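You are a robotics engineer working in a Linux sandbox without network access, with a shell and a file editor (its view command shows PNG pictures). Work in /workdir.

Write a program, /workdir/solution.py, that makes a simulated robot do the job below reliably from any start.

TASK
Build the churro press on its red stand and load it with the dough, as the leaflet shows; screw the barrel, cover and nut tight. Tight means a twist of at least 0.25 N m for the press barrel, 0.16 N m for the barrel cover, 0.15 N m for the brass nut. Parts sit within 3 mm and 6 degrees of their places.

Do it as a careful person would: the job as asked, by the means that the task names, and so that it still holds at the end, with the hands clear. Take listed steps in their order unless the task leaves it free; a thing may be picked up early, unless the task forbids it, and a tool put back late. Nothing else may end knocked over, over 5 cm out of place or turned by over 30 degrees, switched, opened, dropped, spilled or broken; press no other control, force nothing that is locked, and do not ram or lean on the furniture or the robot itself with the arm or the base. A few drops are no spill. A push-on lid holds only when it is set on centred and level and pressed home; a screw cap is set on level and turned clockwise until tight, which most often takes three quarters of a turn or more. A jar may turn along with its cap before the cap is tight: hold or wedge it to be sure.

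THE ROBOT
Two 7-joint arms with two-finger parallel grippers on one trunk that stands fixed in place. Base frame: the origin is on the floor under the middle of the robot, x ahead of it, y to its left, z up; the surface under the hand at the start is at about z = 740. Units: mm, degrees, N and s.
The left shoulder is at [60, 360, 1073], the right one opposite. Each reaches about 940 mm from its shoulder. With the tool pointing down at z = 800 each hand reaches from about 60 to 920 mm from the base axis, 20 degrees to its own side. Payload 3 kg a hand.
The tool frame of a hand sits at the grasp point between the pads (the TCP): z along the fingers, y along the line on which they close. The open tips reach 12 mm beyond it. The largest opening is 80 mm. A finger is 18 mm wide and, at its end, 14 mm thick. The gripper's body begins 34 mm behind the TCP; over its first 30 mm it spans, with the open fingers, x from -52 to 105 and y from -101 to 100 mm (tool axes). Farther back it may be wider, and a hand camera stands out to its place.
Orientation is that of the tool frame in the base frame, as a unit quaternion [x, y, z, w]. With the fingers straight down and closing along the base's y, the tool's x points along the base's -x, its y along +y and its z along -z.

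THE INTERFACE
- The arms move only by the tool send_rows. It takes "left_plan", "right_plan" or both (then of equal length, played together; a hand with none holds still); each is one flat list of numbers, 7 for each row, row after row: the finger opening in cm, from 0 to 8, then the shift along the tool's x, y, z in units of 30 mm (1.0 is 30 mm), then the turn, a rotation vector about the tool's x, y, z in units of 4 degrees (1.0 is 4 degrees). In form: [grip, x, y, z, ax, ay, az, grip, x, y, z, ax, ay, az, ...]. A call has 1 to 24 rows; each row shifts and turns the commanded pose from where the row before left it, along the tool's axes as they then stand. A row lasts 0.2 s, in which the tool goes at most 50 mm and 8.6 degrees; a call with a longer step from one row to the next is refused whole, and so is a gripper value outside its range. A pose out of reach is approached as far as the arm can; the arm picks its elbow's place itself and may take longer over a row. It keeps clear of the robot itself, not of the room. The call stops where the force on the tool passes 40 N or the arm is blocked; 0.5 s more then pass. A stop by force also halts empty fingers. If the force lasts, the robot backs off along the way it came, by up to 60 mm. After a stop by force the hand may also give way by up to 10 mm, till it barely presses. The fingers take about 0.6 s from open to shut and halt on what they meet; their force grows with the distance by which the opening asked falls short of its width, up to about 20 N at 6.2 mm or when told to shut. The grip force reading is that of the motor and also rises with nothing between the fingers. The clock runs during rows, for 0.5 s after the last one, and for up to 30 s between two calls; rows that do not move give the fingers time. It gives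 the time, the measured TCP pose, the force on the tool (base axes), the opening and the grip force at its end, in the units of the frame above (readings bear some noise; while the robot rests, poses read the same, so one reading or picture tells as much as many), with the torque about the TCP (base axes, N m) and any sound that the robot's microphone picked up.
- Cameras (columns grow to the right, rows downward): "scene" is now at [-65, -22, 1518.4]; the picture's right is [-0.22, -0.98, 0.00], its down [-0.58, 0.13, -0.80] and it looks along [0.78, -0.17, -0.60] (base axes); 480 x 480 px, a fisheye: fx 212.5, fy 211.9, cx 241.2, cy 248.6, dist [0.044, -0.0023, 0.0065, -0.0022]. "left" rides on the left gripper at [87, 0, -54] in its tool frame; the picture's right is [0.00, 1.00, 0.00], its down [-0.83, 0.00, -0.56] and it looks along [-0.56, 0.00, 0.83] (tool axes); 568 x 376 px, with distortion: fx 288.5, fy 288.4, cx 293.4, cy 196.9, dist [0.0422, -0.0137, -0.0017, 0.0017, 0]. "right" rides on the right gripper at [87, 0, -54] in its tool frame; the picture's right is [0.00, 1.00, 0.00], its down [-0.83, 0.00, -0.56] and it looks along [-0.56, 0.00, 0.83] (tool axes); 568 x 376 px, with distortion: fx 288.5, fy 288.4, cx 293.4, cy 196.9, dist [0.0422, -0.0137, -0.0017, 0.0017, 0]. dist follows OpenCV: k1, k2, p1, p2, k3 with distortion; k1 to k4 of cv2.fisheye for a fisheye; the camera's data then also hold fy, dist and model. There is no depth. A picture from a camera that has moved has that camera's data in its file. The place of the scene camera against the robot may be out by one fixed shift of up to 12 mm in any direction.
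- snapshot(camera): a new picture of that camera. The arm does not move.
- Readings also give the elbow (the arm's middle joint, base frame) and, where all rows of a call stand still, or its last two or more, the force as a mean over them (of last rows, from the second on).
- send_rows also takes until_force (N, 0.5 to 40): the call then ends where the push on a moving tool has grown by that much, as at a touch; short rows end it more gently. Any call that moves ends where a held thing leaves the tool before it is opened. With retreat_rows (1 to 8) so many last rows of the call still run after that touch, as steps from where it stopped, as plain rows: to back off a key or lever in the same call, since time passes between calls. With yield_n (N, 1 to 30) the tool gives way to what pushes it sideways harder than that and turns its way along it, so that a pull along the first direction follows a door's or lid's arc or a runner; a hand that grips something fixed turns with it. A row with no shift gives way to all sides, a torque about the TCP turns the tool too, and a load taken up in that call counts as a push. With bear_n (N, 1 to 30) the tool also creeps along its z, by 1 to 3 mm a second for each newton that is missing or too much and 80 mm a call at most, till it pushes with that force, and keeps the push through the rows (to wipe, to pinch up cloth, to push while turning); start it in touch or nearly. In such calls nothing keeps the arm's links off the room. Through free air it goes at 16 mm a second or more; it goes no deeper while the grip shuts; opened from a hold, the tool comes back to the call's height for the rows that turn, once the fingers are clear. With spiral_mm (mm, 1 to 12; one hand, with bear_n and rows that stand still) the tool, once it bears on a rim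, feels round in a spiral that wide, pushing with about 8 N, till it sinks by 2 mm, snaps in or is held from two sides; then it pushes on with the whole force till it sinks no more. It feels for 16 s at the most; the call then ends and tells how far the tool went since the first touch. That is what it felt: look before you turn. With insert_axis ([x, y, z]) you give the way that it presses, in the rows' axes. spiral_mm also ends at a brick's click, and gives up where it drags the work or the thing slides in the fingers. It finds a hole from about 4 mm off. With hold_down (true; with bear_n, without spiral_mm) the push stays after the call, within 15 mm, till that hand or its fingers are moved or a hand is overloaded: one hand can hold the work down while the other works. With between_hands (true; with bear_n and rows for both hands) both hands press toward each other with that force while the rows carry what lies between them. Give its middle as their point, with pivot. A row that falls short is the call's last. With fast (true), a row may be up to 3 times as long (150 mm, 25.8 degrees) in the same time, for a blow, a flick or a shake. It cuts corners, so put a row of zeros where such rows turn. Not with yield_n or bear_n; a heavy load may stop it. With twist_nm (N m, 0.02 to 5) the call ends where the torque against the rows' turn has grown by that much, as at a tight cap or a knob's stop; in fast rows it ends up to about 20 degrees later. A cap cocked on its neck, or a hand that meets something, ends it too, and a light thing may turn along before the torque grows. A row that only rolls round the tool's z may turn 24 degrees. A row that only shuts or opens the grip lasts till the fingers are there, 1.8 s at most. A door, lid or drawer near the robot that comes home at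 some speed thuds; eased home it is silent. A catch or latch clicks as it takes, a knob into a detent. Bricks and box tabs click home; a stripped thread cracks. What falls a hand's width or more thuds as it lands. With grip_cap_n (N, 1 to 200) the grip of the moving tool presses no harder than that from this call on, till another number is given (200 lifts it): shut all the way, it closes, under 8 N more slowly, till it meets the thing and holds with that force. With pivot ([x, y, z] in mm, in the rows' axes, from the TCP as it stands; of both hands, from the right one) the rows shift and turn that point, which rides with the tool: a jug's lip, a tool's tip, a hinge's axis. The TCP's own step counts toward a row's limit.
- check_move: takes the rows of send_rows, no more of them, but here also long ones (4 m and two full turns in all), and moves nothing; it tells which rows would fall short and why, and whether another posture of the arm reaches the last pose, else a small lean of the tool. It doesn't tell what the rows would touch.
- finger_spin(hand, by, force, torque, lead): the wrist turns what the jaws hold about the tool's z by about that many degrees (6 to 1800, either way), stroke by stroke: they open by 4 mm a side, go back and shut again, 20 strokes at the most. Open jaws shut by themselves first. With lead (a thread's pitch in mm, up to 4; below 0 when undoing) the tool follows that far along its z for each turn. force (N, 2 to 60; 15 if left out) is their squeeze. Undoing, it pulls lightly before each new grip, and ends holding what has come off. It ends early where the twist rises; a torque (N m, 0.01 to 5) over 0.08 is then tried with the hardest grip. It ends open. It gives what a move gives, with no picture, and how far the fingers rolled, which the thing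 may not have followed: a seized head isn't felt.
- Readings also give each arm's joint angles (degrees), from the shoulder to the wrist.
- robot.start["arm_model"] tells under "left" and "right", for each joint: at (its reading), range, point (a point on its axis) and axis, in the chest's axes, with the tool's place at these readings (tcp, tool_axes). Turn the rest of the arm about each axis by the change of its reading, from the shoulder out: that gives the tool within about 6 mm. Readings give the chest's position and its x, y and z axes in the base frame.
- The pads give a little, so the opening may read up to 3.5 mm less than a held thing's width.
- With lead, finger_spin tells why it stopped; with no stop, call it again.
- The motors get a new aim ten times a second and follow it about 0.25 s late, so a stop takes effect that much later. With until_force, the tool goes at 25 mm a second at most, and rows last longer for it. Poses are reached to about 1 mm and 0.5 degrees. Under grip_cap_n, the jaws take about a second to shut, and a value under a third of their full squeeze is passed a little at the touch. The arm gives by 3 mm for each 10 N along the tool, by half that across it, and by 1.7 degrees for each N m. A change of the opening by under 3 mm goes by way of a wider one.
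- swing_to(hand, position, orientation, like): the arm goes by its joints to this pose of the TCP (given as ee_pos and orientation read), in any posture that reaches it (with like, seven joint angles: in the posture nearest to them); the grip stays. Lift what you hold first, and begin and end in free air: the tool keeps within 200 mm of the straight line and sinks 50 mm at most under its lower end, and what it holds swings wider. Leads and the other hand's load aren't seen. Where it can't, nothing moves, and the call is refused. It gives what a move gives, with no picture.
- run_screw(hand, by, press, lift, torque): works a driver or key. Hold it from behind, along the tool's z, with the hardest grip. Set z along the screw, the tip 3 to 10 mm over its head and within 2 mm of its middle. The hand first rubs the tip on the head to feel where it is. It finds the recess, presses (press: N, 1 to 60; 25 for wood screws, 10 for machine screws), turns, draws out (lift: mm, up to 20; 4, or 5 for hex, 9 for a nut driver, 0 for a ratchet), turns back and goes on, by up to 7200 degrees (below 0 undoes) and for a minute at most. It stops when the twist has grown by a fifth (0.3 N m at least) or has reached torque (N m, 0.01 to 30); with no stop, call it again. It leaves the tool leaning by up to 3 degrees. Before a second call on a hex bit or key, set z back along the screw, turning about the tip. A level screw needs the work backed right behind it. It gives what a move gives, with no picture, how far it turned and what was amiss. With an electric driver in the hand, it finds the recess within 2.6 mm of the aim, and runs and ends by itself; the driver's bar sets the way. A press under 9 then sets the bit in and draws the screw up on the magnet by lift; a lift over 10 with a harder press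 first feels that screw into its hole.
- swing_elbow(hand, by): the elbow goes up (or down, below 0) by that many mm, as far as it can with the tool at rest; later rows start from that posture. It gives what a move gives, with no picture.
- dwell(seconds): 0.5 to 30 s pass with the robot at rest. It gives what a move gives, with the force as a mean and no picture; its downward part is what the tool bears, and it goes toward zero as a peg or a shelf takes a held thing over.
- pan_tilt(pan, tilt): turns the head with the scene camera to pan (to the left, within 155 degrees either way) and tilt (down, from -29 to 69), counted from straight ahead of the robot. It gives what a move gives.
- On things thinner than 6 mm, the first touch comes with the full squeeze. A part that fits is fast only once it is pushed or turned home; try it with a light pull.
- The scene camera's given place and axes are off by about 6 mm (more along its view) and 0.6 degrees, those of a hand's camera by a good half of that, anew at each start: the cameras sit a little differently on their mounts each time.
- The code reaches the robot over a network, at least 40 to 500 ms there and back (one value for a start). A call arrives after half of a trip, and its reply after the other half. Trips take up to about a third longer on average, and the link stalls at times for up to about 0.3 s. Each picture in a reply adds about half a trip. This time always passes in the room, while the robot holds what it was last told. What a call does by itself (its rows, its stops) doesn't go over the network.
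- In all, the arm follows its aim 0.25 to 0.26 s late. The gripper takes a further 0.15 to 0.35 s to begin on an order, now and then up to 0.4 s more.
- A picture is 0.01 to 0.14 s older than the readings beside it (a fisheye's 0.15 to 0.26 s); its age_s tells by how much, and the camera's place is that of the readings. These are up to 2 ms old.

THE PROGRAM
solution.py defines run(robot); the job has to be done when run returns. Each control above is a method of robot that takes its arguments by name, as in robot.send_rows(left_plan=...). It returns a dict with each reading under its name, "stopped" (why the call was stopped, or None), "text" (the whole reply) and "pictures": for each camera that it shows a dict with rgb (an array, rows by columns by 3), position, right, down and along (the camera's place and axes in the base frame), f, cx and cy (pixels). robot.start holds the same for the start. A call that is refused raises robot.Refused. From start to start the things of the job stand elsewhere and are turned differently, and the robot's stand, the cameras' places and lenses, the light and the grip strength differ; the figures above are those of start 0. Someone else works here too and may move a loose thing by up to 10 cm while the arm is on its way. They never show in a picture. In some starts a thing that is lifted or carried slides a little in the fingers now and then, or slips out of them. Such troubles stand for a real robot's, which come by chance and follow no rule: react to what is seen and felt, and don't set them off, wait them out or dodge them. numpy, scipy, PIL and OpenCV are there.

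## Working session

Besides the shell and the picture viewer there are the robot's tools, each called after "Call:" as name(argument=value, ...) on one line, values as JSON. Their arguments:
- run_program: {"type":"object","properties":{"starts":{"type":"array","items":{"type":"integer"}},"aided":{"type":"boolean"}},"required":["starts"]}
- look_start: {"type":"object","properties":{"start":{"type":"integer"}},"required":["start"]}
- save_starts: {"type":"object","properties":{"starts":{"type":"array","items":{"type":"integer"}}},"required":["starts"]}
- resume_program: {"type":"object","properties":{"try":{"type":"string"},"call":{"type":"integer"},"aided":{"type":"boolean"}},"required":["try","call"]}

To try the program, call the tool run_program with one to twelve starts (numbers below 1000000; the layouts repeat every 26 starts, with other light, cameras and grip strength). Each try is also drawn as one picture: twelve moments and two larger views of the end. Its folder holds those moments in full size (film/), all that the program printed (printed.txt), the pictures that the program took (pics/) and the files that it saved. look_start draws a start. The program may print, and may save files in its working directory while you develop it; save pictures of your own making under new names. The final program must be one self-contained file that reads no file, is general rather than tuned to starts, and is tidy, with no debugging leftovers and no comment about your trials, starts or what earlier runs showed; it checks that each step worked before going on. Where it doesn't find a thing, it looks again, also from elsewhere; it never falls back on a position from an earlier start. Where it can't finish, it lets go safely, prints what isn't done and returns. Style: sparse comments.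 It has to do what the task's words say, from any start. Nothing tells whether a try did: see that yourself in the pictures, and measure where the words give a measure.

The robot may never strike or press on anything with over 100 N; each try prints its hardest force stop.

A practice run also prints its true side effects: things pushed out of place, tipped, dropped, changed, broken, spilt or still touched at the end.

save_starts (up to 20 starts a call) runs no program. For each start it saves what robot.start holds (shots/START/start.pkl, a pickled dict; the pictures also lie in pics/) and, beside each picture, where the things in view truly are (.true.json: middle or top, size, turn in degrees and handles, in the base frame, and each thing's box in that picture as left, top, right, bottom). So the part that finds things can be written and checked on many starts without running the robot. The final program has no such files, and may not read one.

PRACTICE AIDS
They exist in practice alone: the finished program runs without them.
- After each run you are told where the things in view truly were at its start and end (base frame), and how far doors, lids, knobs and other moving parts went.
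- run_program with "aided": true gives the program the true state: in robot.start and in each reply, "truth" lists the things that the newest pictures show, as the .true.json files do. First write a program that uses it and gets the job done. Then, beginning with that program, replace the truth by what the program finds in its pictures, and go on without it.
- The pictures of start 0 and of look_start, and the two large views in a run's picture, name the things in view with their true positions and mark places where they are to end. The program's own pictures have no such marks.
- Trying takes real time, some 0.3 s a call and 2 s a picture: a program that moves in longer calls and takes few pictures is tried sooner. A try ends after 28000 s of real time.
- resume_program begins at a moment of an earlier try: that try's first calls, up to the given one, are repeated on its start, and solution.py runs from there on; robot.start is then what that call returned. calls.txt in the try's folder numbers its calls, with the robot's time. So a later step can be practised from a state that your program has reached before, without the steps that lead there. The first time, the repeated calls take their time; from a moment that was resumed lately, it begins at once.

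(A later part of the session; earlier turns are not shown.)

```bash
cd /workdir && cat src/e_plan.py
```

```text
# ---------------------------------------------------------------- planning

Move = namedtuple('Move', 'cost arm pose hover opening end_yaw body', defaults=[None, None])
PALM_POINTS = Shape('palm', PALM).rims[0]
RAKE = 80.0


def reach_below(tilt):
    """How far the lowest corner of a finger lies under the grasp point."""
    return 12 * np.cos(np.radians(tilt)) + 9.5 * abs(np.sin(np.radians(tilt)))


def gripped(body, pose):
    """The body in the tool's frame once the pads have centred it."""
    body = body.moved(pose.frame.inverse())
    axis = body.frame.rot[:, 2]
    if abs(axis[1]) < 0.7:
        body = body.moved(Frame(np.zeros(3), turn(np.degrees(np.cross(axis, unit(axis * [1, 0, 1]))))))
    return body.shifted(body.middle * [0, -1, 0])


def usual_load(part, tilt):
    pose = Pose(UP * (part.tips + reach_below(tilt)), 0.0, tilt)
    return gripped(Body(part, Frame(np.zeros(3), np.eye(3))), pose)


def levelling(load):
    """The tilt of the tool at which the load stands upright or, failing that, lies flat; and whether it stands."""
    x, y, z = load.frame.rot[:, 2]
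    tilt = float(np.degrees(np.arctan2(x, -z)))
    if abs(y) > 0.7:
        return 0.0, False
    return (tilt, True) if abs(tilt) < 62 else (wrap(tilt + 90, 180), False)


def setting(load, spot, yaw):
    """The tool pose in which the load rests on the spot."""
    pose = Pose(np.zeros(3), float(yaw), levelling(load)[0])
    body = load.moved(pose.frame)
    return pose._replace(pos=spot - vec(body.middle[:2], body.cloud[:, 2].min()))


def windings(arm, spot, yaw, step):
    """The yaws that many degrees apart which the wrist might reach over the spot, clockwise."""
    first = yaw + step * np.floor((arm.kin.heading(spot) + 205 - yaw) / step)
    return np.arange(first, arm.kin.heading(spot) - 205, -step)


def cheapest(moves):
    return min((move for move in moves if move and np.isfinite(move.cost)), key=lambda move: move.cost, default=None)


class Space:
    """The points that an arm has to keep clear of."""

    def __init__(self, arm, clouds):
        self.kin = arm.kin
        self.points = np.vstack(clouds)
        self.around = cache(lambda cell: self.points[(np.abs(self.points - 60 * np.array(cell)) < 250).all(1)])
        self.tall = cKDTree(self.points[self.points[:, 2] > TABLE + 60], balanced_tree=False)

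    def crowding(self, pose, opening, margin=0.0, load=None):
        """A cost that grows as the hand nears things, infinite within the margin."""
        frame = pose.frame
        if frame.pos[2] + (PALM_POINTS @ frame.rot[2]).min() < TABLE + 4 + margin:
            return np.inf
        local = frame.local(self.around(tuple(np.round(frame.points(UP * -70) / 60))))
        if load:
            near = local[norm(local - load.middle) < load.shape.size + margin]
            if load.moved(frame).cloud[:, 2].min() < TABLE + margin or load.distance(near).min(initial=99) < margin:
                return np.inf
        x, y, z = local.T
        local = local[(x > -75) & (x < 135) & (np.abs(y) < 125) & (z < 35)]
        if not len(local):
            return 0.0
        gaps = np.array([solid.distance(local).min() - allowance
                         for solids, allowance in ((fingers(opening), 0.3), (PALM, 4)) for solid in solids])
        return np.inf if gaps.min() < margin else 0.3 * (np.maximum(0, 1 - gaps / 12) ** 2).sum()

    def postures(self, poses):
        """The joint angles for the poses and what they cost, infinite where the arm cannot take them."""
        joints, reached = self.kin.solve(poses)
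        gaps = self.tall.query(self.kin.limbs(joints), distance_upper_bound=120)[0].min(1) - LINK_RADIUS
        costs = self.kin.strain(joints, [pose.tilt for pose in poses]) + ramp(-gaps, -45, -8)
        return joints, np.where(reached & (gaps > 8), costs, np.inf)

    def efforts(self, poses, hovers):
        return self.postures(poses + hovers)[1].reshape(2, -1).max(0)

    def descent(self, pose, hover, opening):
        return max(self.crowding(pose.towards(hover, t), opening) for t in (0, 0.3, 0.65, 1))

    def passable(self, start, goal, opening, margin, load, grace):
        """Whether the arm can go straight to the goal; the first few postures, as many as `grace`, may be awkward."""
        count = 2 + int(max(norm(goal.pos - start.pos) / 22, np.hypot(goal.yaw - start.yaw, goal.tilt - start.tilt) / 10))
        poses = [start.towards(goal, t) for t in np.linspace(0, 1, count)]
        if margin and any(self.crowding(pose, opening, margin, load) == np.inf for pose in poses):
            return False
        joints, costs = self.postures(poses)
        return np.isfinite(costs[min(grace, count - 1):]).all() and np.abs(np.diff(joints, axis=0)).max() < 45


class Planner:
    def __init__(self, scene, arms):
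        self.scene, self.arms = scene, arms
        self.chance = np.random.default_rng(0)
        self.whims = {}
        self.variety = 0.0

    def partner(self, arm):
        return self.arms[arm is self.arms[0]]

    def space(self, arm, bodies, extra=()):
        other = self.partner(arm)
        return Space(arm, [body.cloud for body in bodies]
                     + [BACK_SHELF.cloud, other.cloud if other.busy else other.rest_cloud, *extra])

    def vary(self, amount):
        """Makes later choices differ from the ones that failed."""
        self.variety, self.whims = amount, {}

    def preference(self, arm, pose):
        key = arm.name, round(pose.yaw / 30), round(pose.tilt / 10)
        whim = self.whims.setdefault(key, self.chance.random())
        return self.variety * whim + abs(pose.yaw - arm.aim.yaw) / 2000 - 0.15 * pose.near(arm.aim.at(pose.pos[2]), 12, 5)

    def waypoints(self, arm, goal):
        """The start, the goal, poses over each of them, and easy ones to pass through."""
        start, shoulder = arm.aim, arm.kin.shoulder
        ups, downs = ([pose.raised(rise) for rise in (25, 60, 110, 170, 240, 320) if pose.pos[2] + rise < 1170]
                      for pose in (start, goal))
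        vias = [Pose(vec(shoulder[:2] + reach * unit(pose.pos[:2] - shoulder[:2]), height), pose.yaw)
                for pose in (start.towards(goal, 0.5), start, goal) for reach in (450, 600) for height in (950, 1090, 1170)]
        vias += [Pose(pose.pos + UP * rise, pose.yaw) for pose in (start, goal) if abs(pose.tilt) > 5 for rise in (60, 130)]
        return [start, goal, *ups, *downs, *vias], range(2, 2 + len(ups)), range(2 + len(ups), 2 + len(ups) + len(downs))

    def route(self, arm, goal):
        """The shortest chain of waypoints that rises, crosses over and comes down to the goal."""
        space = self.space(arm, self.scene.others(arm.load and arm.load.shape))
        nodes, ups, downs = self.waypoints(arm, goal)
        upright = [(0, up) for up in ups] + [(down, 1) for down in downs]
        places = np.array([node.pos for node in nodes])
        usable = np.isfinite(space.postures(nodes)[1]) | (np.arange(len(nodes)) == 0)

        @cache
        def passable(a, b, margin, grace):
            return space.passable(nodes[a], nodes[b], max(arm.jaws, arm.opening), margin, arm.load, grace)

        for margin, grace in (20, 1), (8, 1), (8, 4):
            lengths = np.where(usable, norm(places[:, None] - places) + 100, np.inf)
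            lengths[tuple(np.array(upright, int).reshape(-1, 2).T)] -= 99
            while (before := dijkstra(lengths, indices=0, return_predecessors=True)[1])[1] >= 0:
                path = [1]
                while path[0]:
                    path.insert(0, before[path[0]])
                blocked = next((leg for leg in zip(path, path[1:])
                                if not passable(*leg, 0 if leg in upright else margin, 1 if leg[0] else grace)), None)
                if not blocked:
                    return [nodes[i] for i in path[1:]]
                lengths[blocked] = np.inf
        raise Trouble(f'the {arm.name} hand finds no clear way')

    def grips(self, arm, body):
        """The ways to take hold of a body, each with a cost and the body as the hand would treat it."""
        part = body.shape
        if body.frame.lean < 45:
            axis, steep = body.frame.rot[:, 2], body.frame.lean > 8
            first = bearing(axis) if steep and part is not HANDLE else body.frame.yaw * bool(part.period)
            yaws = windings(arm, body.middle, first, 180 if part is HANDLE else 15)
            for tilt, shift, yaw in product((0, 12, -12, 24, -24, 50), (0, 32, -32) if part is HANDLE else (0,), yaws):
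                spot = body.frame.points(vec(shift, 0, part.tips)) + UP * reach_below(tilt)
                askew = abs(axis @ about_z(yaw)[:, int(steep)])  # the pads can squeeze out a slight lean only
                yield abs(tilt) / 25 + abs(shift) / 30 + 12 * askew, Pose(spot, yaw, tilt), body
        else:
            flipped = Body(part, body.frame.then(Frame(UP * part.height, about_y(180))))
            ways = [(body, 0, depth) for depth in (0.2, 0.45)]
            if part is DOUGH:
                ways += [(flipped, 0, 0.2), (flipped, 0, 0.45), (body, 90, 0.5)]
            for (lying, across, depth), tilt in product(ways, (0, 12, 24, 40, 50, -12, -24)):
                for yaw in windings(arm, body.middle, bearing(lying.frame.rot[:, 2]) + across, 180):
                    spot = lying.frame.points(UP * part.height * (1 - depth))
                    spot[2] = max(spot[2], TABLE + 1.5 + reach_below(tilt))
                    yield depth, Pose(spot, yaw, tilt), lying

    def grasp(self, part, destination=None, obstacles=None):
        """The best way to pick the part up so that it can go on to the destination, or None."""
        body = self.scene.bodies[part]
        obstacles = self.scene.others(part) if obstacles is None else obstacles
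        if any(overlaps(body.shifted(UP * rise), [other], 1.5, 1) for rise in (8, 20)
               for other in obstacles if other.shape in self.scene.loose and other.middle[2] > body.middle[2]):
            return None
        options, onward, best = [], {}, None
        top = body.cloud[:, 2].max()
        for arm in self.arms:
            space = self.space(arm, obstacles)
            costs, poses, bodies = zip(*self.grips(arm, body))
            hovers = [pose.at(max(top + 12 + reach_below(pose.tilt), pose.pos[2] + 35)) for pose in poses]
            costs = space.efforts(list(poses), hovers) + costs + [self.preference(arm, pose) for pose in poses]
            options += [(Move(cost, arm, pose, hover, None, body=held), space)
                        for cost, pose, hover, held in zip(costs, poses, hovers, bodies) if np.isfinite(cost)]
        for move, space in sorted(options, key=lambda option: option[0].cost):
            known = [m.cost for key, m in onward.items() if m and key[0] == move.arm.name]
            ahead = min(known, default=0) if body.frame.lean < 45 else 0
            if best and move.cost + ahead + 0.02 > best.cost:
                continue
            load = gripped(move.body, move.pose)
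            if min(solid.distance(load.cloud).min() for solid in PALM) < 1:
                continue
            move = cheapest(move._replace(opening=opening, cost=move.cost + extra + space.descent(move.pose, move.hover, opening))
                            for opening, extra in ((min(80, span(load) + 24), 0), (span(load) + 11, 0.4)))
            if move and destination:
                kept = load.frame.rot if part is COLLAR else load.frame.rot[:, 2]
                key = move.arm.name, *np.round(vec(load.frame.pos, 10 * kept.ravel()))
                if key not in onward:
                    onward[key] = destination(move.arm, load)
                move = onward[key] and move._replace(cost=move.cost + onward[key].cost)
            best = cheapest([best, move])
        return best

    def lowerings(self, arm, load, spot, yaws, height, space):
        """For each yaw, the move that brings the load down on the spot from that height and lets it go."""
        poses = [setting(load, spot, yaw) for yaw in yaws]
        hovers = [pose.raised(height - spot[2]) for pose in poses]
        opening = span(load) + 13
        return [Move(cost + (space.descent(pose, hover, opening) if np.isfinite(cost) else 0), arm, pose, hover, opening)
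                for cost, pose, hover in zip(space.efforts(poses, hovers), poses, hovers)]

    def preferred(self, moves):
        return cheapest(move._replace(cost=move.cost + self.preference(move.arm, move.pose)) for move in moves)

    def sweep(self, arm, load, spot, height, space, least):
        """The longest clockwise turn of the load on the spot, as a move to its start with the yaw of its end."""
        moves = self.lowerings(arm, load, spot, windings(arm, spot, 0, 10), height, space)
        costs = np.array([move.cost for move in moves])
        runs = ndimage.find_objects(ndimage.label(costs < costs.min() + 0.6)[0])
        run = max((moves[cells] for cells, in runs), key=len, default=[])
        if 10 * (len(run) - 1) < least:
            return None
        return run[0]._replace(cost=costs.min() + 8 / len(run), end_yaw=run[-1].pose.yaw)

    def seat(self, arm, load):
        """The best way to bring the load to its seat on the press, or None."""
        part, scene = load.shape, self.scene
        spot, height = scene.on_axis(part.seat), scene.top + 20
        space = self.space(arm, scene.others(part))
        tilt, stands = levelling(load)
        if not stands or abs(tilt) > 30 and part not in (COVER, DOUGH) or part is HANDLE and abs(load.middle[0]) > 20:
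            return None
        if part.thread or part is HANDLE:
            return self.sweep(arm, load, spot, height, space, 100 if part is HANDLE else 30)
        yaws = windings(arm, spot, 0, 20)
        if part is COLLAR:
            yaw = scene.bodies[STAND].frame.yaw - load.moved(setting(load, spot, 0).frame).frame.yaw
            yaws = windings(arm, spot, yaw, 180)
        return self.preferred(self.lowerings(arm, load, spot, yaws, height, space))

    def free_spots(self, part):
        """Roomy places on the table that both arms reach."""
        spots = np.array([(x, y, TABLE) for x in range(370, 730, 20) for y in range(-300, 301, 20)], float)
        room = np.full(len(spots), 75.0)
        for body in self.scene.others(part):
            tall = body.shape is STAND or body.cloud[:, 2].max() > TABLE + 40
            room = np.minimum(room, body.distance(spots + 5 * UP) - part.radius - 60 * tall)
        reaches = np.array([norm(spots[:, :2] - arm.kin.shoulder[:2]) for arm in self.arms])
        worth = room - np.maximum(0, reaches.max(0) - 680) / 2 - np.maximum(0, 450 - reaches.min(0)) / 2
        worth -= norm(spots - self.scene.on_axis(0)) / 50
        chosen = []
        for spot in spots[np.argsort(-worth)[:60]]:
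            if all(norm(spot - other) > 70 for other in chosen):
                chosen.append(spot)
        return chosen[:3]

    def spot(self, arm, load):
        """The best way to stand the load on a free place of the table, or None."""
        space = self.space(arm, self.scene.others(load.shape))
        for rank, spot in enumerate(self.free_spots(load.shape)):
            move = self.preferred(self.lowerings(arm, load, spot, windings(arm, spot, 0, 30), TABLE + 35, space))
            if move:
                return move._replace(cost=move.cost + rank + 4 * (not levelling(load)[1]))
        return None

    def screwing(self, part, arms=None, extra=(), least=30):
        """The best way to grip a mounted part and turn it on, or None."""
        spot = self.scene.seated(part).frame.pos
        moves = []
        for arm in arms or [arm for arm in self.arms if not arm.busy]:
            space = self.space(arm, self.scene.others(part), extra)
            for tilt in (50, 58) if part is COVER else (0, 15, -15):
                move = self.sweep(arm, usual_load(part, tilt), spot, self.scene.top + 15 - part.tips, space, least)
                moves.append(move and move._replace(cost=move.cost + abs(tilt) / 30))
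        return cheapest(moves)

    def steadying(self, yaws):
        """The best way for one hand to hold an end of the handle, lying at one of the yaws,
        that leaves the other hand room to turn the nut."""
        centre = self.scene.on_axis(HANDLE.seat + HANDLE.height / 2)
        options = []
        for arm in self.arms:
            space = self.space(arm, self.scene.others(HANDLE))
            poses = [Pose(centre + np.sign(tilt) * about_z(wound) @ [50, 0, 0], wound, tilt) for yaw in yaws
                     for wound in windings(arm, centre, yaw, 180) for tilt in (60.0, 75.0, 90.0, -60.0, -75.0, -90.0)]
            hovers = [pose.raised(50) for pose in poses]
            joints = arm.kin.solve(poses)[0]
            costs = space.efforts(poses, hovers) + [self.preference(arm, pose) for pose in poses]
            costs -= [0.3 * (abs(wrap(pose.yaw - self.scene.bodies[STAND].frame.yaw, 180)) < 1) for pose in poses]
            options += [(Move(cost + space.descent(pose, hover, 48), arm, pose, hover, 48.0), posture)
                        for cost, pose, hover, posture in zip(costs, poses, hovers, joints) if np.isfinite(cost)]
        moves = []
        for move, posture in sorted(options, key=lambda option: option[0].cost)[:24]:
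            cloud = move.arm.kin.cloud(posture, move.pose.frame, 24)
            other = self.partner(move.arm)
            space = self.space(other, self.scene.others(NUT), [cloud])
            turning = self.sweep(other, usual_load(NUT, 0), self.scene.seated(NUT).frame.pos, self.scene.top + 10, space, 30)
            moves.append(turning and move._replace(cost=move.cost + turning.cost))
        return cheapest(moves)

    def raking(self, part):
        """The best way to set the fingertips down behind a part and draw it nearer, or None."""
        body, others = self.scene.bodies[part], self.scene.others(part)
        moves = []
        for arm, heading in product(self.arms, (0, 25, -25, 50, -50)):
            away, across = about_z(heading).T[:2]
            ends = [body.shifted(-away * RAKE * share) for share in (0.5, 1)]
            if any(overlaps(end, others, 1) for end in ends):
                continue
            space = self.space(arm, others)
            opening = min(60, 0.3 * np.ptp(body.cloud @ across))
            depth = ((body.cloud - body.middle) @ away).max() + 16
            poses = [Pose(vec((body.middle + away * depth)[:2], TABLE + 2 + reach_below(tilt)), yaw, tilt)
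                     for yaw in windings(arm, body.middle, heading, 180) for tilt in range(-40, 41, 8)]
            hovers = [pose.at(body.cloud[:, 2].max() + 30) for pose in poses]
            for cost, pose, hover in zip(space.efforts(poses, hovers), poses, hovers):
                if np.isfinite(cost):
                    cost += max(space.descent(pose, end, opening) for end in (hover, pose.shifted(-away * RAKE)))
                    moves.append(Move(cost + abs(heading) / 25, arm, pose, hover, opening, body=ends[1]))
        return self.preferred(moves)

    def blocker(self, part):
        """A loose neighbour that has to go before the part can be picked up, or None."""
        scene, body = self.scene, self.scene.bodies[part]
        near = sorted(neighbours(body, [scene.bodies[other] for other in scene.loose], 110),
                      key=lambda other: other.distance(body.cloud).min())
        movable = [other.shape for other in near if self.grasp(other.shape, self.spot)]
        freeing = [shape for shape in movable if self.grasp(part, self.spot, scene.others(part, shape))]
        return (freeing + movable + [None])[0]

    def shut_in(self, part):
        """Whether the growing press will keep the hands from the part by the time that it is needed."""
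        fixed = self.scene.others(*STEPS) + [self.scene.seated(earlier) for earlier in STEPS[:STEPS.index(part)]]
        return not self.grasp(part, None, fixed)
```

```bash
cd /workdir && cat src/f_task.py; cat devhooks.py; cat exp_hang.py; cat exp_drop.py; cat build.sh; cat ed.py
```

```text
# ---------------------------------------------------------------- the job

VIEWPOINTS = [[(430, 440, 1120, 0, 15), (430, 130, 1120, 0, 15), (660, 90, 1080, 25, 0), (680, 470, 1080, -35, 0)],
              [(380, 300, 1080, 50, 10), (520, 60, 1090, -50, 20), (700, 200, 1080, -90, 10), (640, 520, 1060, 40, 15)],
              [(330, 420, 1000, -60, 20), (380, 60, 1080, 70, 25), (700, 60, 1080, 80, 25), (740, 400, 1040, 0, 20)]]
SLIDE = 6.5  # a load that stops this little short of its seat has slid down in the fingers


class Job:
    def __init__(self, robot):
        self.link = Link(robot)
        self.arms = [Arm(self.link, name) for name in ('left', 'right')]
        self.cameras = {arm.name: Camera() for arm in self.arms}
        self.scene = Scene()
        self.plan = Planner(self.scene, self.arms)
        self.done = []

    # Getting about and looking

    def at_press(self, pos):
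        return STAND in self.scene.bodies and norm(pos[:2] - self.scene.on_axis(0)[:2]) < 70

    def park(self, arm):
        if not arm.aim.near(arm.rest, 10, 5):
            arm.move(*self.plan.route(arm, arm.rest), speed=45)
            arm.arrive()

    def travel(self, arm, goal):
        other = self.plan.partner(arm)
        if not other.busy:
            self.park(other)
        if arm.aim.near(goal, 10, 8):
            arm.move(goal)
        else:
            arm.move(*self.plan.route(arm, goal), speed=30 if arm.load else 45)
        arm.arrive()

    def photograph(self, arm):
        picture = self.link('snapshot', camera=arm.name)['pictures'][arm.name]
        view = View(self.cameras[arm.name], picture, arm.frame, arm.opening)
        if arm.load:
            arm.load = self.scene.track_load(arm.held, view).moved(arm.frame.inverse())
        return view

    def photographs(self, arm, poses):
        """Pictures from those of the poses that the arm can get to."""
        views = []
        for pose in poses:
            try:
                self.travel(arm, pose)
            except Trouble:
                continue
            views.append(self.photograph(arm))
        return views

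    def survey(self):
        """Looks over the table, from new places each time, until everything is found."""
        views = []
        for viewpoints in VIEWPOINTS:
            for arm in self.arms:
                arm.jaws = 80.0
                views += self.photographs(arm, [Pose(vec(x, arm.side * y, z), arm.side * yaw, tilt)
                                                for x, y, z, yaw, tilt in viewpoints])
            self.scene.find_all(views)
            if not set(self.scene.missing) - {BOARD}:
                return views
        raise Trouble('not found: ' + ', '.join(shape.name for shape in self.scene.missing))

    def get_bearings(self):
        views = self.survey()
        self.scene.calibrate(views)
        above = self.scene.on_axis(170)
        for arm in reversed(self.arms):
            heading = arm.kin.heading(above)
            views += self.photographs(arm, [Pose(above, heading + arm.side * yaw) for yaw in (-110, -20, 70)])
        self.scene.calibrate(views)

    def look(self, arm, wanted):
        """Updates the scene from where the hand is; `wanted` is a loose part or the stand."""
        scene, view = self.scene, self.photograph(arm)
        if wanted is STAND and not scene.track_press(view):
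            raise Trouble('the stand is not where it was')
        if wanted in scene.loose and not scene.track(wanted, view):
            del scene.bodies[wanted]
            raise Trouble(f'the {wanted.name} is not where it was')
        scene.notice_changes(view, wanted, arm.load and arm.load.shape)

    def approach(self, choose, wanted):
        """Hovers over the chosen place until a look from there no longer changes the choice."""
        last = None
        for _ in range(6):
            move = choose()
            if not move:
                raise Trouble('no hand can get there')
            if last and move.arm is last.arm and move.hover.near(last.hover, 7, 8):
                return move
            if not move.arm.load:
                move.arm.jaws = move.opening
            self.travel(move.arm, move.hover)
            self.look(move.arm, wanted)
            last = move
        raise Trouble('things keep moving')

    # Picking up and setting down

    def close_on(self, move, body):
        arm = move.arm
        arm.jaws = move.opening
        arm.settle(move.hover)
        if arm.feel(move.pose, force=7) and arm.aim.pos[2] > move.pose.pos[2] + 2:
            raise Trouble(f'the fingers met something on the way to the {body.shape.name}')
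        self.shut(arm, body)

    def shut(self, arm, body):
        arm.play([0])
        if not -4.5 < arm.opening - span(gripped(body, arm.aim)) < 4:
            raise Trouble(f'the fingers closed on {arm.opening:.0f} mm instead of on the {body.shape.name}')

    def take(self, part, destination):
        move = self.approach(lambda: self.plan.grasp(part, destination), part)
        arm = move.arm
        self.close_on(move, move.body)
        arm.load = gripped(move.body, arm.pose)
        arm.move(move.pose.raised(6), move.hover)
        return arm

    def let_go(self, arm, opening, height):
        if arm.load:
            self.scene.bodies[arm.load.shape] = arm.held
        arm.load, arm.busy = None, False
        arm.open(opening)
        clear = arm.aim.raised(5)
        arm.move(clear, clear.at(max(height, clear.pos[2])), speed=25)

    def put_down(self, arm):
        part = arm.load.shape
        move = self.approach(lambda: self.plan.spot(arm, arm.load), None)
        arm.move(move.hover)
        arm.feel(move.pose.raised(-4), force=4, slowest=2)
        if arm.pose.pos[2] > move.pose.pos[2] + 2 * SLIDE:
            raise Trouble(f'something lies where the {part.name} was to be put')
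        self.let_go(arm, move.opening, arm.held.cloud[:, 2].max() + 30)
        body = self.scene.bodies[part]
        self.scene.bodies[part] = resting(part, about_z(body.frame.yaw) if body.frame.lean < 45 else body.frame.rot, body.middle)

    def set_aside(self, part):
        self.put_down(self.take(part, self.plan.spot))

    def make_room(self):
        for part in self.scene.loose:
            if self.plan.shut_in(part):
                self.free(part)
                if self.plan.shut_in(part):
                    self.set_aside(part)

    def rake(self, part):
        move = self.approach(lambda: self.plan.raking(part), part)
        arm = move.arm
        arm.settle(move.hover)
        if arm.feel(move.pose, force=5) or arm.feel(move.pose.shifted(move.body.middle - self.scene.bodies[part].middle), force=8):
            raise Trouble(f'the fingers met something while drawing the {part.name} nearer')
        self.scene.bodies[part] = move.body
        arm.move(arm.aim.at(move.hover.pos[2]))

    def free(self, part):
        for _ in range(5):
            if self.plan.grasp(part, self.plan.spot):
                return
            out_of_reach = not self.plan.grasp(part, None, self.scene.others(*self.scene.loose))
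            if out_of_reach and self.plan.raking(part):
                self.rake(part)
            elif blocker := self.plan.blocker(part):
                self.set_aside(blocker)
        raise Trouble(f'no hand can get at the {part.name}')

    # Mounting

    def lower(self, move):
        """Lowers the load onto its seat, feeling for the way in, and tells whether it got there."""
        arm, part = move.arm, move.arm.load.shape
        square = 13 * (part is HANDLE)
        deepest = move.pose.pos[2] - 4 * (part is not DOUGH)

        def gap():
            return arm.held.frame.pos[2] - TABLE - part.seat

        arm.settle(move.hover.raised(-10))
        for _ in range(3):
            arm.feel(arm.aim.at(deepest), force=4, slowest=1.2)
            if gap() >= SLIDE and part in (BARREL, PLUNGER):
                self.photograph(arm)
            stuck = gap()
            if stuck < SLIDE + square:
                break
            arm.bear_down([arm.aim] * 4, 6, spiral_mm=3.5)
            if gap() > stuck - 2:
                return False
        while SLIDE < gap() < SLIDE + square and arm.aim.yaw > move.end_yaw + 5:
            arm.bear_down(line(arm.aim, arm.aim._replace(yaw=max(move.end_yaw, arm.aim.yaw - 30)), spin=1.5), 4)
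        if part in (NOZZLE, BARREL, COVER) and 1.2 < gap() < SLIDE:
            arm.wiggle()
            arm.feel(arm.aim.at(deepest), force=4, slowest=1.2)
        return gap() < SLIDE

    def insert(self, arm):
        part = arm.load.shape
        for _ in range(2):
            move = self.approach(lambda: self.plan.seat(arm, arm.load), STAND)
            if self.lower(move):
                break
            arm.move(arm.aim.at(move.hover.pos[2]), speed=12)
        else:
            raise Trouble(f'the {part.name} does not go into its place')
        if part.thread:
            self.scene.enter_mounted(arm.held)
            arm.load = None
            arm.move(arm.aim._replace(tilt=move.pose.tilt))
            self.stroke(arm, part, move.end_yaw)
        else:
            self.let_go(arm, move.opening, max(self.scene.top, TABLE + part.seat + part.height) + 50)
            self.check(arm, part)

    def check(self, arm, part):
        view = self.photograph(arm)
        self.scene.track_press(view)
        if not self.scene.confirm(part, [view]) and not self.inspect(part):
            raise Trouble(f'the {part.name} does not show in its place')

    def inspect(self, part):
        """Looks for the part on the press from several sides, and tells whether it is in its place."""
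        self.scene.bodies.setdefault(part, self.scene.seated(part))
        above = self.scene.on_axis(max(self.scene.top - TABLE, part.seat + part.height) + 65)
        for arm in sorted(self.arms, key=lambda arm: norm(arm.aim.pos - above)):
            arm.jaws = 80.0
            views = self.photographs(arm, [Pose(above, arm.kin.heading(above) + yaw) for yaw in (100, 0, -100)])
            if len(views) > 1:
                self.scene.track_press(views[0])
                self.scene.find_on_press(part, views)
                return part in self.scene.mounted
        raise Trouble('no hand can look at the press')

    def mount(self, part):
        for _ in range(3):
            if self.plan.grasp(part, self.plan.seat):
                break
            self.free(part)
            if not self.plan.grasp(part, self.plan.seat):
                self.set_aside(part)
        self.insert(self.take(part, self.plan.seat))

    # Screwing

    def wind_up(self, arm, tight, end_yaw):
        """Turns on in small steps while the thread resists, and tells whether the twist got over `tight`:
        well over it at once, or a little over it for long, as when the pads slip."""
        twists = []
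        while arm.aim.yaw > end_yaw - 6:
            arm.play([arm.aim._replace(yaw=arm.aim.yaw - 2.5)])
            twists.append(arm.read('wrist_torque')[2])
            if len(twists) > 1 and np.mean(twists[-2:]) > tight + 0.14 or len(twists) > 13 and np.mean(twists[-10:]) > tight + 0.03:
                return True
            if len(twists) > 3 and max(twists[-3:]) < 0.6 * tight:
                break
        return False

    def stroke(self, arm, part, end_yaw):
        """Pushes on the gripped part and turns it clockwise to that yaw. Tells whether it got tight."""
        pitch, tight, stop, speed, push = part.thread
        while arm.aim.yaw > end_yaw + 3:
            start = arm.aim.raised(-push)
            end = start._replace(yaw=end_yaw).raised(-pitch * (start.yaw - end_yaw) / 360)
            if not arm.send([start, *roll(start, end, speed)[:-1], end.raised(push)], twist_nm=stop):
                break
            arm.move(arm.aim._replace(tilt=start.tilt))
            if self.wind_up(arm, tight, end_yaw):
                return True
            push = 0
        return False

    def grip_to_turn(self, part, least=30):
        """Grips a mounted part at the start of a stroke and returns the move."""
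        move = self.plan.screwing(part, least=least)
        if not move:
            raise Trouble(f'no hand can turn the {part.name}')
        arm = move.arm
        move = move._replace(pose=move.pose.raised(1 + part.thread.pitch * (move.pose.yaw - move.end_yaw) / 360))
        if arm.aim._replace(yaw=move.pose.yaw).near(move.pose, 14, 3):
            self.regrip(move, part)
            return move
        self.clear_press()
        arm.jaws = move.opening
        self.travel(arm, move.hover)
        self.look(arm, STAND)
        axis = self.scene.on_axis(0)[:2]
        move = move._replace(pose=move.pose._replace(pos=vec(axis, move.pose.pos[2])),
                             hover=move.hover._replace(pos=vec(axis, move.hover.pos[2])))
        self.close_on(move, self.scene.seated(part))
        return move

    def regrip(self, move, part):
        """Winds the opened hand back round the part and grips it again."""
        arm = move.arm
        centred = move.pose._replace(yaw=arm.aim.yaw)
        arm.play([move.opening, centred, *roll(centred, move.pose, 22)])
        arm.arrive()
        self.shut(arm, self.scene.seated(part))

    def clear_press(self):
        for arm in self.arms:
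            if not arm.busy and self.at_press(arm.aim.pos):
                self.let_go(arm, max(arm.jaws, arm.opening + 13), self.scene.top + 40)

    def screw(self, part, most, least=30):
        """Turns a mounted part by at most that many degrees. Returns the arm and whether it got tight."""
        move, turned = self.grip_to_turn(part, least), 0
        while not self.stroke(move.arm, part, move.end_yaw):
            turned += move.pose.yaw - move.end_yaw
            if turned >= most:
                return move.arm, False
            self.regrip(move, part)
        return move.arm, True

    def tighten(self, part):
        arm, tight = self.screw(part, 360 * (part.sink / part.thread.pitch + 2))
        self.clear_press()
        if not tight:
            raise Trouble(f'the {part.name} does not get tight')
        self.check(arm, part)

    def turn_handle(self, yaw, within):
        """Turns the handle to that yaw by the nut, which takes it along once it has run down."""
        for _ in range(12):
            move = self.grip_to_turn(NUT)
            arm = move.arm
            for _ in range(2):
                self.scene.bodies[HANDLE] = self.scene.handle_on_press([self.photograph(arm)])
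                behind = (self.scene.bodies[HANDLE].frame.yaw - yaw + within) % 180 - within
                if behind < within:
                    return self.clear_press()
                arm.play(roll(arm.aim, arm.aim._replace(yaw=max(move.end_yaw, arm.aim.yaw - behind)), 7))
        raise Trouble('the handle does not turn into place')

    def tighten_nut(self):
        """The plunger turns freely, so one hand holds the handle while the other tightens the nut."""
        run = 360 * NUT.sink / NUT.thread.pitch
        self.screw(NUT, run - 200)
        move = self.plan.steadying(self.scene.bodies[STAND].frame.yaw + np.arange(0, 180, 15))
        if not move:
            raise Trouble('no hand can hold the handle')
        self.turn_handle(move.pose.yaw, 6)
        move = self.plan.steadying([self.scene.bodies[HANDLE].frame.yaw])
        if not move:
            raise Trouble('no hand can hold the handle as it lies')
        helper = move.arm
        helper.jaws = move.opening
        self.travel(helper, move.hover)
        self.close_on(move, self.scene.bodies[HANDLE])
        helper.busy = True
        arm, tight = self.screw(NUT, run + 400, least=20)
        self.clear_press()
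        self.park(arm)
        self.let_go(helper, move.opening, move.hover.pos[2])
        if not tight:
            raise Trouble('the brass nut does not get tight')

    # Keeping going

    def free_hands(self):
        """Puts down what is held and takes the hands clear, the one that steadies the handle last."""
        for arm in sorted(self.arms, key=lambda arm: arm.busy):
            if arm.dropped:
                self.scene.bodies.pop(arm.load.shape, None)
                arm.load = None
            if arm.load:
                self.put_down(arm)
            elif not arm.aim.near(arm.rest, 10, 5):
                height = self.scene.top + 40 if self.at_press(arm.aim.pos) else min(arm.aim.pos[2] + 40, 1000)
                self.let_go(arm, max(arm.jaws, arm.opening + 13), height)
            if self.plan.partner(arm).busy:
                self.park(arm)

    def recover(self, part):
        """Frees the hands and looks for what is lost, the part in work first of all on the press."""
        self.free_hands()
        if part and (part in self.scene.missing or self.at_press(self.scene.bodies[part].middle)):
            self.inspect(part)
        if set(self.scene.missing) - {BOARD}:
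            self.survey()

    def persist(self, what, action, part=None, attempts=6):
        for attempt in range(attempts):
            try:
                if attempt:
                    self.recover(part)
                self.plan.vary(0.5 * attempt)
                return action()
            except Trouble as trouble:
                print(f'{what}: {trouble}')
        raise Trouble(f'gave up on this step: {what}')

    def step(self, part):
        if part not in self.scene.mounted:
            if part in (COLLAR, BARREL):
                self.make_room()
            self.mount(part)
        if part is NUT:
            self.tighten_nut()
        elif part.thread:
            self.tighten(part)

    def work(self):
        self.persist('finding the parts', self.get_bearings, attempts=2)
        for part in STEPS:
            self.persist(part.name, lambda: self.step(part), part)
            self.done.append(part.name)
        self.persist('lining up the handle', lambda: self.turn_handle(self.scene.bodies[STAND].frame.yaw, 2.5))

    def withdraw(self):
        for action in (self.free_hands, *(lambda arm=arm: self.park(arm) for arm in self.arms)):
            try:
                action()
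            except Trouble as trouble:
                print(f'withdrawing: {trouble}')


def run(robot):
    job = Job(robot)
    try:
        job.work()
        print('The press is built, loaded and screwed tight.')
    except Trouble as trouble:
        print(f'{trouble}. Not done:', ', '.join(part.name for part in STEPS if part.name not in job.done))
    job.withdraw()


# ---- development hooks
import functools, json, pickle, time, traceback
np.set_printoptions(precision=1, suppress=True, linewidth=220)
_LOG = open('log.txt', 'w')
_S = dict(depth=0, n=0, truth={}, job=None, shots=[], pics=0)
_SH = dict(stand=STAND, collar=COLLAR, nozzle=NOZZLE, ring=RING, barrel=BARREL, roll=DOUGH, plunger=PLUNGER, cover=COVER, handle=HANDLE, nut=NUT, board=BOARD)


def _log(*a):
    print(' ' * _S['depth'] + ' '.join(str(x) for x in a), file=_LOG, flush=True)


def _fmt(x):
    if isinstance(x, Shape): return x.name
    if isinstance(x, Arm): return x.name
    if isinstance(x, Pose): return '(%s y%.1f t%.1f)' % (x.pos, x.yaw, x.tilt)
    if isinstance(x, Move): return 'Move(%.1f %s %s o%.0f %s)' % (x.cost, x.arm.name, _fmt(x.pose), x.opening or 0, _fmt(x.end_yaw))
    if isinstance(x, Body): return '<%s %s y%.0f l%.1f>' % (x.shape.name, x.middle, x.frame.yaw, x.frame.lean)
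    if isinstance(x, float): return '%.3g' % x
    if isinstance(x, (list, tuple)): return '[' + ' '.join(map(_fmt, x)) + ']'
    if isinstance(x, View) or callable(x): return ''
    return str(x)


_call = Link.__call__


def _logged_call(self, control, **kw):
    _S['n'] += 1
    try:
        r = _call(self, control, **kw)
    except Trouble as e:
        _log('#%d REFUSED' % _S['n'], control, e); raise
    if control == 'snapshot':
        _S['seen'] = r.get('truth') or []
        return r
    job = _S['job']
    names = [k[:-5] for k in kw if k.endswith('_plan')] or ([kw['hand']] if 'hand' in kw else ['left', 'right'])
    known = ('chest', 'head', 'elbow', 'joint', 'time', 'ee_pos', 'orientation', 'force', 'torque', 'opening', 'stopped in', 'stops so', 'truth')
    extra = [l for l in r['text'].split('\n') if l and not any(k in l.split(':')[0] for k in known)]
    s = '#%d t%.1f %s' % (_S['n'], r['time'], control[:5])
    for a in job.arms:
        if a.name in names:
            m = a.read('wrist_torque')
            s += ' %s%s %s F%s M[%.2f %.2f %.2f] w%.1f' % (a.name[0], len(kw.get(a.name + '_plan', [])) // 7 or '', _fmt(a.pose), a.read('force'), *m, a.opening)
    _log(s, *['%s=%s' % (k, _fmt(v)) for k, v in kw.items() if not k.endswith('_plan') and k not in ('insert_axis', 'hand', 'position', 'orientation', 'like')], *(['j', job.arms[kw['hand'] == 'right'].read('joint angles').round()] if 'like' in kw else []), *[e[:200] for e in extra], ('STOP ' + r['stopped'][:110]) if r['stopped'] else '')
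    return r


Link.__call__ = _logged_call


def _trace(cls, name):
    f = getattr(cls, name)

    @functools.wraps(f)
    def g(self, *a, **k):
        _log('>', name, *map(_fmt, a), *['%s=%s' % (x, _fmt(y)) for x, y in k.items()])
        _S['depth'] += 1
        try:
            r = f(self, *a, **k)
        except Trouble as e:
            _S['depth'] -= 1; _log('!', name, e); raise
        _S['depth'] -= 1
        if r is not None and not isinstance(r, list): _log('<', name, _fmt(r))
        return r
    setattr(cls, name, g)


for _n, _f in list(vars(Job).items()):
    if callable(_f) and not _n.startswith('_') and _n not in ('photograph', 'park', 'persist', 'work'):
        _trace(Job, _n)
for _n in ('find', 'confirm', 'track', 'track_press', 'find_on_press', 'handle_on_press', 'calibrate'):
    if hasattr(Scene, _n): _trace(Scene, _n)
_trace(Arm, 'wiggle')
_photo = Job.photograph


def _pack(scene):
    return {s.name: (b.frame.pos, b.frame.rot) for s, b in scene.bodies.items()}


def _compare(job, things):
    out = []
    for t in things:
        sh = _SH.get(t['name'].split()[-1])
        if sh in job.scene.bodies:
            b = job.scene.bodies[sh]
            d = b.middle - t['centre']
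            dy = wrap(b.frame.yaw - t['yaw'], 180) if sh.period else 0
            if norm(d) > 1.6 or abs(dy) > 1.5 or t['tilt'] > 1 or sh in job.scene.mounted[-1:]:
                out.append('%s d%s dy%.0f T%s y%.0f t%.0f;' % (t['name'].split()[-1], d, dy, np.array(t['centre']), t['yaw'], t['tilt']))
    if out: _log('TRUTH', *out)


def _logged_photo(self, arm):
    v = _photo(self, arm)
    _S['shots'].append(dict(n=_S['n'], arm=arm.name, tool=tuple(arm.frame), w=arm.opening, error=v.camera.error, table=v.camera.table,
                            bodies=_pack(self.scene), mounted=[p.name for p in self.scene.mounted], truth=_S['seen'], held=arm.load and arm.load.shape.name))
    _log('photo #%d' % _S['n'], arm.name, 'j', arm.read('joint angles').round())
    return v


Job.photograph = _logged_photo


def _after(cls, name):
    f = getattr(cls, name)

    def g(self, *a, **k):
        try:
            return f(self, *a, **k)
        finally:
            _compare(_S['job'], _S.get('seen', []))
    setattr(cls, name, g)


for _n in ('look', 'check', 'get_bearings', 'inspect', 'survey'):
    _after(Job, _n)
_init = Job.__init__


def _logged_init(self, robot):
    _S['job'] = self
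    _init(self, robot)


Job.__init__ = _logged_init
_run = run


def run(robot):
    try:
        _run(robot)
    except Exception:
        _log(traceback.format_exc()); print(traceback.format_exc()[-700:])
    finally:
        pickle.dump(_S['shots'], open('shots.pkl', 'wb'))
        print('t=%.0f calls=%d cpu=%.0f' % (_S['job'].link.now['time'], _S['n'], time.process_time()))


_ins, _stp, _had = Job.insert, Job.step, set()


def _hang_insert(self, arm):
    part = arm.load.shape
    if part in _had:
        return _ins(self, arm)
    _had.add(part)
    rng = np.random.default_rng(int(arm.aim.pos[0] * 100))
    move = self.approach(lambda: self.plan.seat(arm, arm.load), STAND)
    most = {BARREL: 4, PLUNGER: 3, COLLAR: 1.2, DOUGH: 9, NUT: 3, HANDLE: 4, COVER: 5}.get(part, 12)
    d = unit(vec(rng.normal(size=2), 0)) * rng.uniform(0, most)
    arm.move(move.hover.shifted(d))
    print('DROP', part.name, d.round(1))
    load, arm.load = arm.load, None
    arm.play([span(load) + 6])
    self.link('dwell', seconds=1.0)
    arm.move(arm.aim.raised(25 + 30 * (part in (BARREL, PLUNGER))))
    arm.load = load
    arm.play([0])


def _hang_step(self, part):
    _stp(self, part)
    if part is not NUT:
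        nx = STEPS[STEPS.index(part) + 1]
        above = self.scene.on_axis(max(self.scene.top - TABLE, nx.seat + nx.height) + 65)
        arm = min(self.arms, key=lambda arm: norm(arm.aim.pos - above))
        arm.jaws = 80.0
        _log('EXTRA', part.name)
        self.photographs(arm, [Pose(above, arm.kin.heading(above) + yaw) for yaw in (100, 0, -100)])


Job.insert = _hang_insert


def _drop_work(self):
    self.get_bearings()
    rng = np.random.default_rng(int(self.link.now['left_ee_pos'][0] * 10))
    for part in rng.permutation(len(STEPS)):
        part = STEPS[part]
        try:
            arm = self.take(part, None)
            high = {COLLAR: 110, NOZZLE: 120, RING: 120, BARREL: 130, DOUGH: 210, PLUNGER: 210}.get(part, 300)
            h = rng.uniform(0.4, 1) * high
            here = arm.aim
            spots = self.plan.free_spots(part)
            spot = min(spots, key=lambda s: norm(s[:2] - here.pos[:2]))
            bottom = arm.load.moved(arm.frame).cloud[:, 2].min()
            goal = here._replace(pos=vec(spot[:2], here.pos[2] - bottom + TABLE + h))
            d = unit(vec(rng.normal(size=2), 0))
            self.travel(arm, goal.shifted(-d * 70))
            steps = line(arm.aim, goal.shifted(d * 40), speed=rng.uniform(15, 30))
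            rows, w = [], span(arm.load) + 4
            arm.load = None
            self.scene.bodies.pop(part)
            arm.send(steps[:1])
            arm.jaws = w
            arm.send(steps[1:])
            self.link('dwell', seconds=1.5)
            arm.move(arm.aim.raised(40))
            r = self.link('snapshot', camera='scene')
            t = [t for t in r.get('truth') or [] if _SH.get(t['name'].split()[-1]) is part]
            print('DROP', part.name, 'h%.0f' % h, goal.pos.round(), [(x['centre'], x['tilt']) for x in t])
            if t:
                self.scene.bodies[part] = resting(part, about_z(t[0]['yaw']) @ about_y(t[0]['tilt']), np.array(t[0]['centre']))
        except Trouble as e:
            print('trouble', part.name, e)
            self.free_hands()
    for arm in self.arms:
        arm.jaws = 80.0
        self.photographs(arm, [Pose(vec(x, arm.side * y, z), arm.side * yaw, tilt) for x, y, z, yaw, tilt in VIEWPOINTS[0]])


Job.work = _drop_work
#!/bin/sh
cd /workdir; cat src/[a-f]_*.py > solution.py
[ "$1" = final ] || cat devhooks.py >> solution.py
python -c "import ast;ast.parse(open('/workdir/solution.py').read())"; wc -l solution.py
def sub(f,a,b):
    s=open(f).read(); assert s.count(a)==1,(f,a,s.count(a)); open(f,'w').write(s.replace(a,b))
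def cut(f,a,b,new):
    s=open(f).read(); assert s.count(a)==1,(f,a,s.count(a)); i=s.index(a); j=s.index(b,i) if b else len(s); open(f,'w').write(s[:i]+new+s[j:])
A,B,C,D,E,F=['/workdir/src/'+n for n in ('a_base.py','b_shapes.py','c_vision.py','d_motion.py','e_plan.py','f_task.py')]
```

```bash
cd /workdir && ls runs | tr '\n' ' '; echo; grep -h "DROP.* h[0-9]" runs/*/printed.txt | sort | head -90; grep -i "slipped" runs/0[12][0-7]*/printed.txt | head -40
```

```text
002_start1 004_start0 005_start0 006_start0 007_start4 008_start14 009_start14 010_start14 011_start14 012_start10 012_start14 012_start24 013_start24 014_start24 015_start24 016_start24 017_start24 018_start24 019_start26 019_start27 019_start28 019_start29 019_start30 019_start31 019_start32 019_start33 019_start34 019_start35 019_start36 019_start37 020_start38 020_start41 020_start42 020_start44 020_start45 020_start46 020_start47 020_start48 020_start49 020_start51 021_start1 021_start2 021_start24 022_start24 023_start24 024_start12 024_start15 024_start2 024_start20 024_start24 024_start5 025_start5 026_start5 027_start5 028_start0 028_start13 028_start17 028_start3 028_start7 028_start9 029_start11 029_start16 029_start5 029_start6 030_start11 030_start16 030_start5 030_start6 
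DROP barrel cover h142 [590.  60. 905.] [([620.0, 24.0, 752.0], 0)]
DROP barrel cover h197 [ 470. -180.  960.] [([500.0, -159.0, 752.0], 0)]
DROP barrel cover h208 [550.  60. 971.] [([575.0, 70.0, 752.0], 0)]
DROP barrel cover h259 [ 370. -120. 1020.] [([369.0, -142.0, 752.0], 0)]
DROP barrel cover h288 [ 710.   20. 1050.] [([690.0, -10.0, 752.0], 0)]
DROP brass nut h132 [ 450. -140.  888.] [([431.0, -151.0, 750.0], 0)]
DROP brass nut h153 [ 410. -240.  908.] [([423.0, -286.0, 750.0], 0)]
DROP brass nut h175 [550.  40. 930.] [([575.0, 59.0, 750.0], 0)]
DROP brass nut h191 [370.  60. 946.] [([395.0, 36.0, 750.0], 0)]
DROP brass nut h271 [ 370.   20. 1026.] [([362.0, 28.0, 750.0], 0)]
DROP dough h134 [450. -40. 932.] [([466.0, -14.0, 769.0], 0)]
DROP dough h138 [370.  80. 935.] [([378.0, 69.0, 769.0], 0)]
DROP dough h193 [590.  40. 989.] [([611.0, 23.0, 769.0], 0)]
DROP dough h206 [ 430.  200. 1004.] [([430.0, 547.0, 762.0], 90)]
DROP dough h99 [430. 280. 897.] [([448.0, 286.0, 769.0], 0)]
DROP handle h184 [ 370. -100.  938.] [([352.0, -102.0, 747.0], 0)]
DROP handle h190 [390. -60. 945.] [([431.0, -67.0, 747.0], 0)]
DROP handle h190 [450. 180. 945.] [([470.0, 178.0, 747.0], 0)]
DROP handle h229 [410.  60. 983.] [([414.0, 64.0, 755.0], 8)]
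DROP handle h298 [ 470. -140. 1053.] [([517.0, -93.0, 747.0], 180)]
DROP nozzle collar h102 [490. 160. 868.] [([474.0, 139.0, 753.0], 0)]
DROP nozzle collar h47 [410.   0. 813.] [([408.0, -35.0, 753.0], 0)]
DROP nozzle collar h61 [ 550. -180.  827.] [([551.0, -176.0, 753.0], 0)]
DROP nozzle collar h64 [550. 140. 829.] [([545.0, 107.0, 753.0], 0)]
DROP nozzle collar h70 [530. 300. 838.] [([538.0, 309.0, 753.0], 0)]
DROP nozzle collar h91 [ 510. -220.  857.] [([531.0, -235.0, 753.0], 0)]
DROP plunger h109 [490. -40. 965.] [([474.0, -63.0, 808.0], 0)]
DROP plunger h154 [ 370.  -60. 1009.] [([542.0, 186.0, 14.0], 100)]
DROP plunger h172 [ 550.  140. 1028.] [([571.0, 135.0, 808.0], 0)]
DROP plunger h201 [ 450. -240. 1057.] [([460.0, -273.0, 808.0], 0)]
DROP plunger h86 [370.   0. 942.] [([365.0, 20.0, 808.0], 0)]
DROP plunger h92 [550. -60. 948.] [([525.0, -143.0, 769.0], 85)]
DROP press barrel h103 [710.  60. 932.] [([718.0, 20.0, 797.0], 0)]
DROP press barrel h121 [470. 180. 950.] [([479.0, 187.0, 797.0], 0)]
DROP press barrel h73 [490. 240. 903.] [([503.0, 229.0, 797.0], 0)]
DROP press barrel h74 [470. 140. 902.] [([465.0, 141.0, 797.0], 0)]
DROP press barrel h77 [ 390. -140.  907.] [([386.0, -189.0, 770.0], 89)]
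DROP press barrel h94 [370. 240. 923.] [([401.0, 210.0, 797.0], 0)]
DROP sealing ring h51 [490.  60. 805.] [([501.0, 59.0, 743.0], 0)]
DROP sealing ring h56 [510. 300. 809.] [([499.0, 257.0, 743.0], 0)]
DROP sealing ring h68 [370.  80. 821.] [([384.0, 79.0, 743.0], 0)]
DROP sealing ring h69 [390. 120. 821.] [([417.0, 146.0, 743.0], 0)]
DROP sealing ring h70 [470. 200. 823.] [([448.0, 163.0, 743.0], 0)]
DROP sealing ring h94 [550. 300. 848.] [([581.0, 270.0, 743.0], 0)]
DROP star nozzle h117 [430. 120. 874.] [([403.0, 126.0, 747.0], 0)]
DROP star nozzle h53 [530.  80. 811.] [([540.0, 93.0, 747.0], 0)]
DROP star nozzle h58 [610. -20. 816.] [([615.0, 5.0, 747.0], 0)]
DROP star nozzle h76 [510. 160. 834.] [([474.0, 157.0, 756.0], 40)]
DROP star nozzle h83 [370. 260. 842.] [([382.0, 255.0, 747.0], 0)]
runs/021_start2/printed.txt:dough: the dough slipped out of the fingers
runs/021_start2/printed.txt:plunger: the plunger slipped out of the fingers
runs/024_start12/printed.txt:dough: the dough slipped out of the fingers
runs/024_start12/printed.txt:barrel cover: the barrel cover slipped out of the fingers
runs/024_start12/printed.txt:brass nut: the brass nut slipped out of the fingers
```

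```bash
cd /workdir && cat lg.py sv.py; grep -n "not where it was" -B14 runs/030_start6/log.txt | cut -c1-260 | head -60
```

```text
import sys,re
f=sys.argv[1]; a,b=int(sys.argv[2]),int(sys.argv[3]); mode=sys.argv[4] if len(sys.argv)>4 else ''
for i,l in enumerate(open(f'runs/{f}/log.txt').read().split('\n')[a-1:b],a):
    l=re.sub(r' +',' ',l).strip().replace('[ ','[').replace(' ]',']').replace('send_ ','')
    if 'TRUTH' in l: l=re.sub(r'(board|nut) d\[[^;]*(74\d|750)\.\][^;]*;','',l); l=re.sub(r'd\[[^\]]*\] dy\S+ ','',l) if 'd' not in mode else l
    l=re.sub(r'STOP stopped in row (\d+) \(\w+ hand\):? (the )?',r'STOP\1 ',l).replace('force on the tool changed by as much as was asked','touch')
    l=re.sub(r'M\[\S+ \S+ (\S+)\]',r'M\1',l) if 'm' not in mode else l
    if 'q' in mode and (re.match(r'#\d+ t\S+ [lr][12] ',l) and 'STOP' not in l and '=' not in l or l.startswith(('photo','< track','> track','> look','> travel','> shut','> in_hand','> approach','> twist','> close_on','> confirm'))): continue
    print(l[:int(sys.argv[5]) if len(sys.argv)>5 else 170])
from dev import *
run=sys.argv[1]; S=loadshots(run); ims=[]
for n in sys.argv[2:]:
    raw=n.endswith('r'); s=S[int(n.rstrip('r'))]; v,sc=shotview(s)
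    im=draw(v,[] if raw else [b for b in sc.bodies.values() if b.shape is not LEAFLET],k=1.3); cv2.putText(im,n,(5,20),0,0.7,(0,0,255),2); ims.append(im)
if len(ims)%2 and len(ims)>1: ims.append(ims[0]*0)
cv2.imwrite('/workdir/view.png',np.vstack([np.hstack(ims[i:i+2]) for i in range(0,len(ims),2)]))
1115-  > take brass nut 
1116-   > approach  brass nut
1117-    > travel right ([ 711.8 -290.5  792.2] y0.0 t12.0)
1118-     #446 t959.1 send_ l19 ([ 450.2  520.7 1099.1] y-0.1 t-0.1) F[0.1 0.1 0. ] M[-0.01 0.02 0.01] w80.1 
1119-     #447 t960.3 swing l ([ 450.4  520.2 1100. ] y-0.2 t-0.1) F[ 0.2 -0.5  0.6] M[0.02 0.00 -0.02] w80.1 j [-15. -23.  -7. 138.  -3.  65. -20.] 
1120-     #448 t963.6 send_ r13 ([ 709.7 -288.4  793.4] y-0.1 t11.9) F[-0.2  0.5  0.2] M[0.02 0.02 0.00] w49.2 
1121-     #449 t964.6 swing r ([ 711.6 -290.4  792. ] y-0.1 t11.9) F[0.4 0.3 0.5] M[0.00 0.03 -0.02] w49.2 j [ 4. 46.  2. 90.  0. 56.  6.] 
1122-    > look right brass nut
1123-     photo #450 right j [ 4. 46.  2. 90.  0. 56.  6.]
1124-     > track brass nut 
1125-      > find brass nut [] [[ 526.3 -476. ]
1126- [ 897.3 -105. ]]
1127-      < find False
1128-     < track False
1129:    ! look the brass nut is not where it was
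1130-    TRUTH handle d[-0.1 -0.9  0. ] dy0 T[760.  72. 995.] y-91 t0;
1131:   ! approach the brass nut is not where it was
1132:  ! take the brass nut is not where it was
1133: ! mount the brass nut is not where it was
1134:! step the brass nut is not where it was
```

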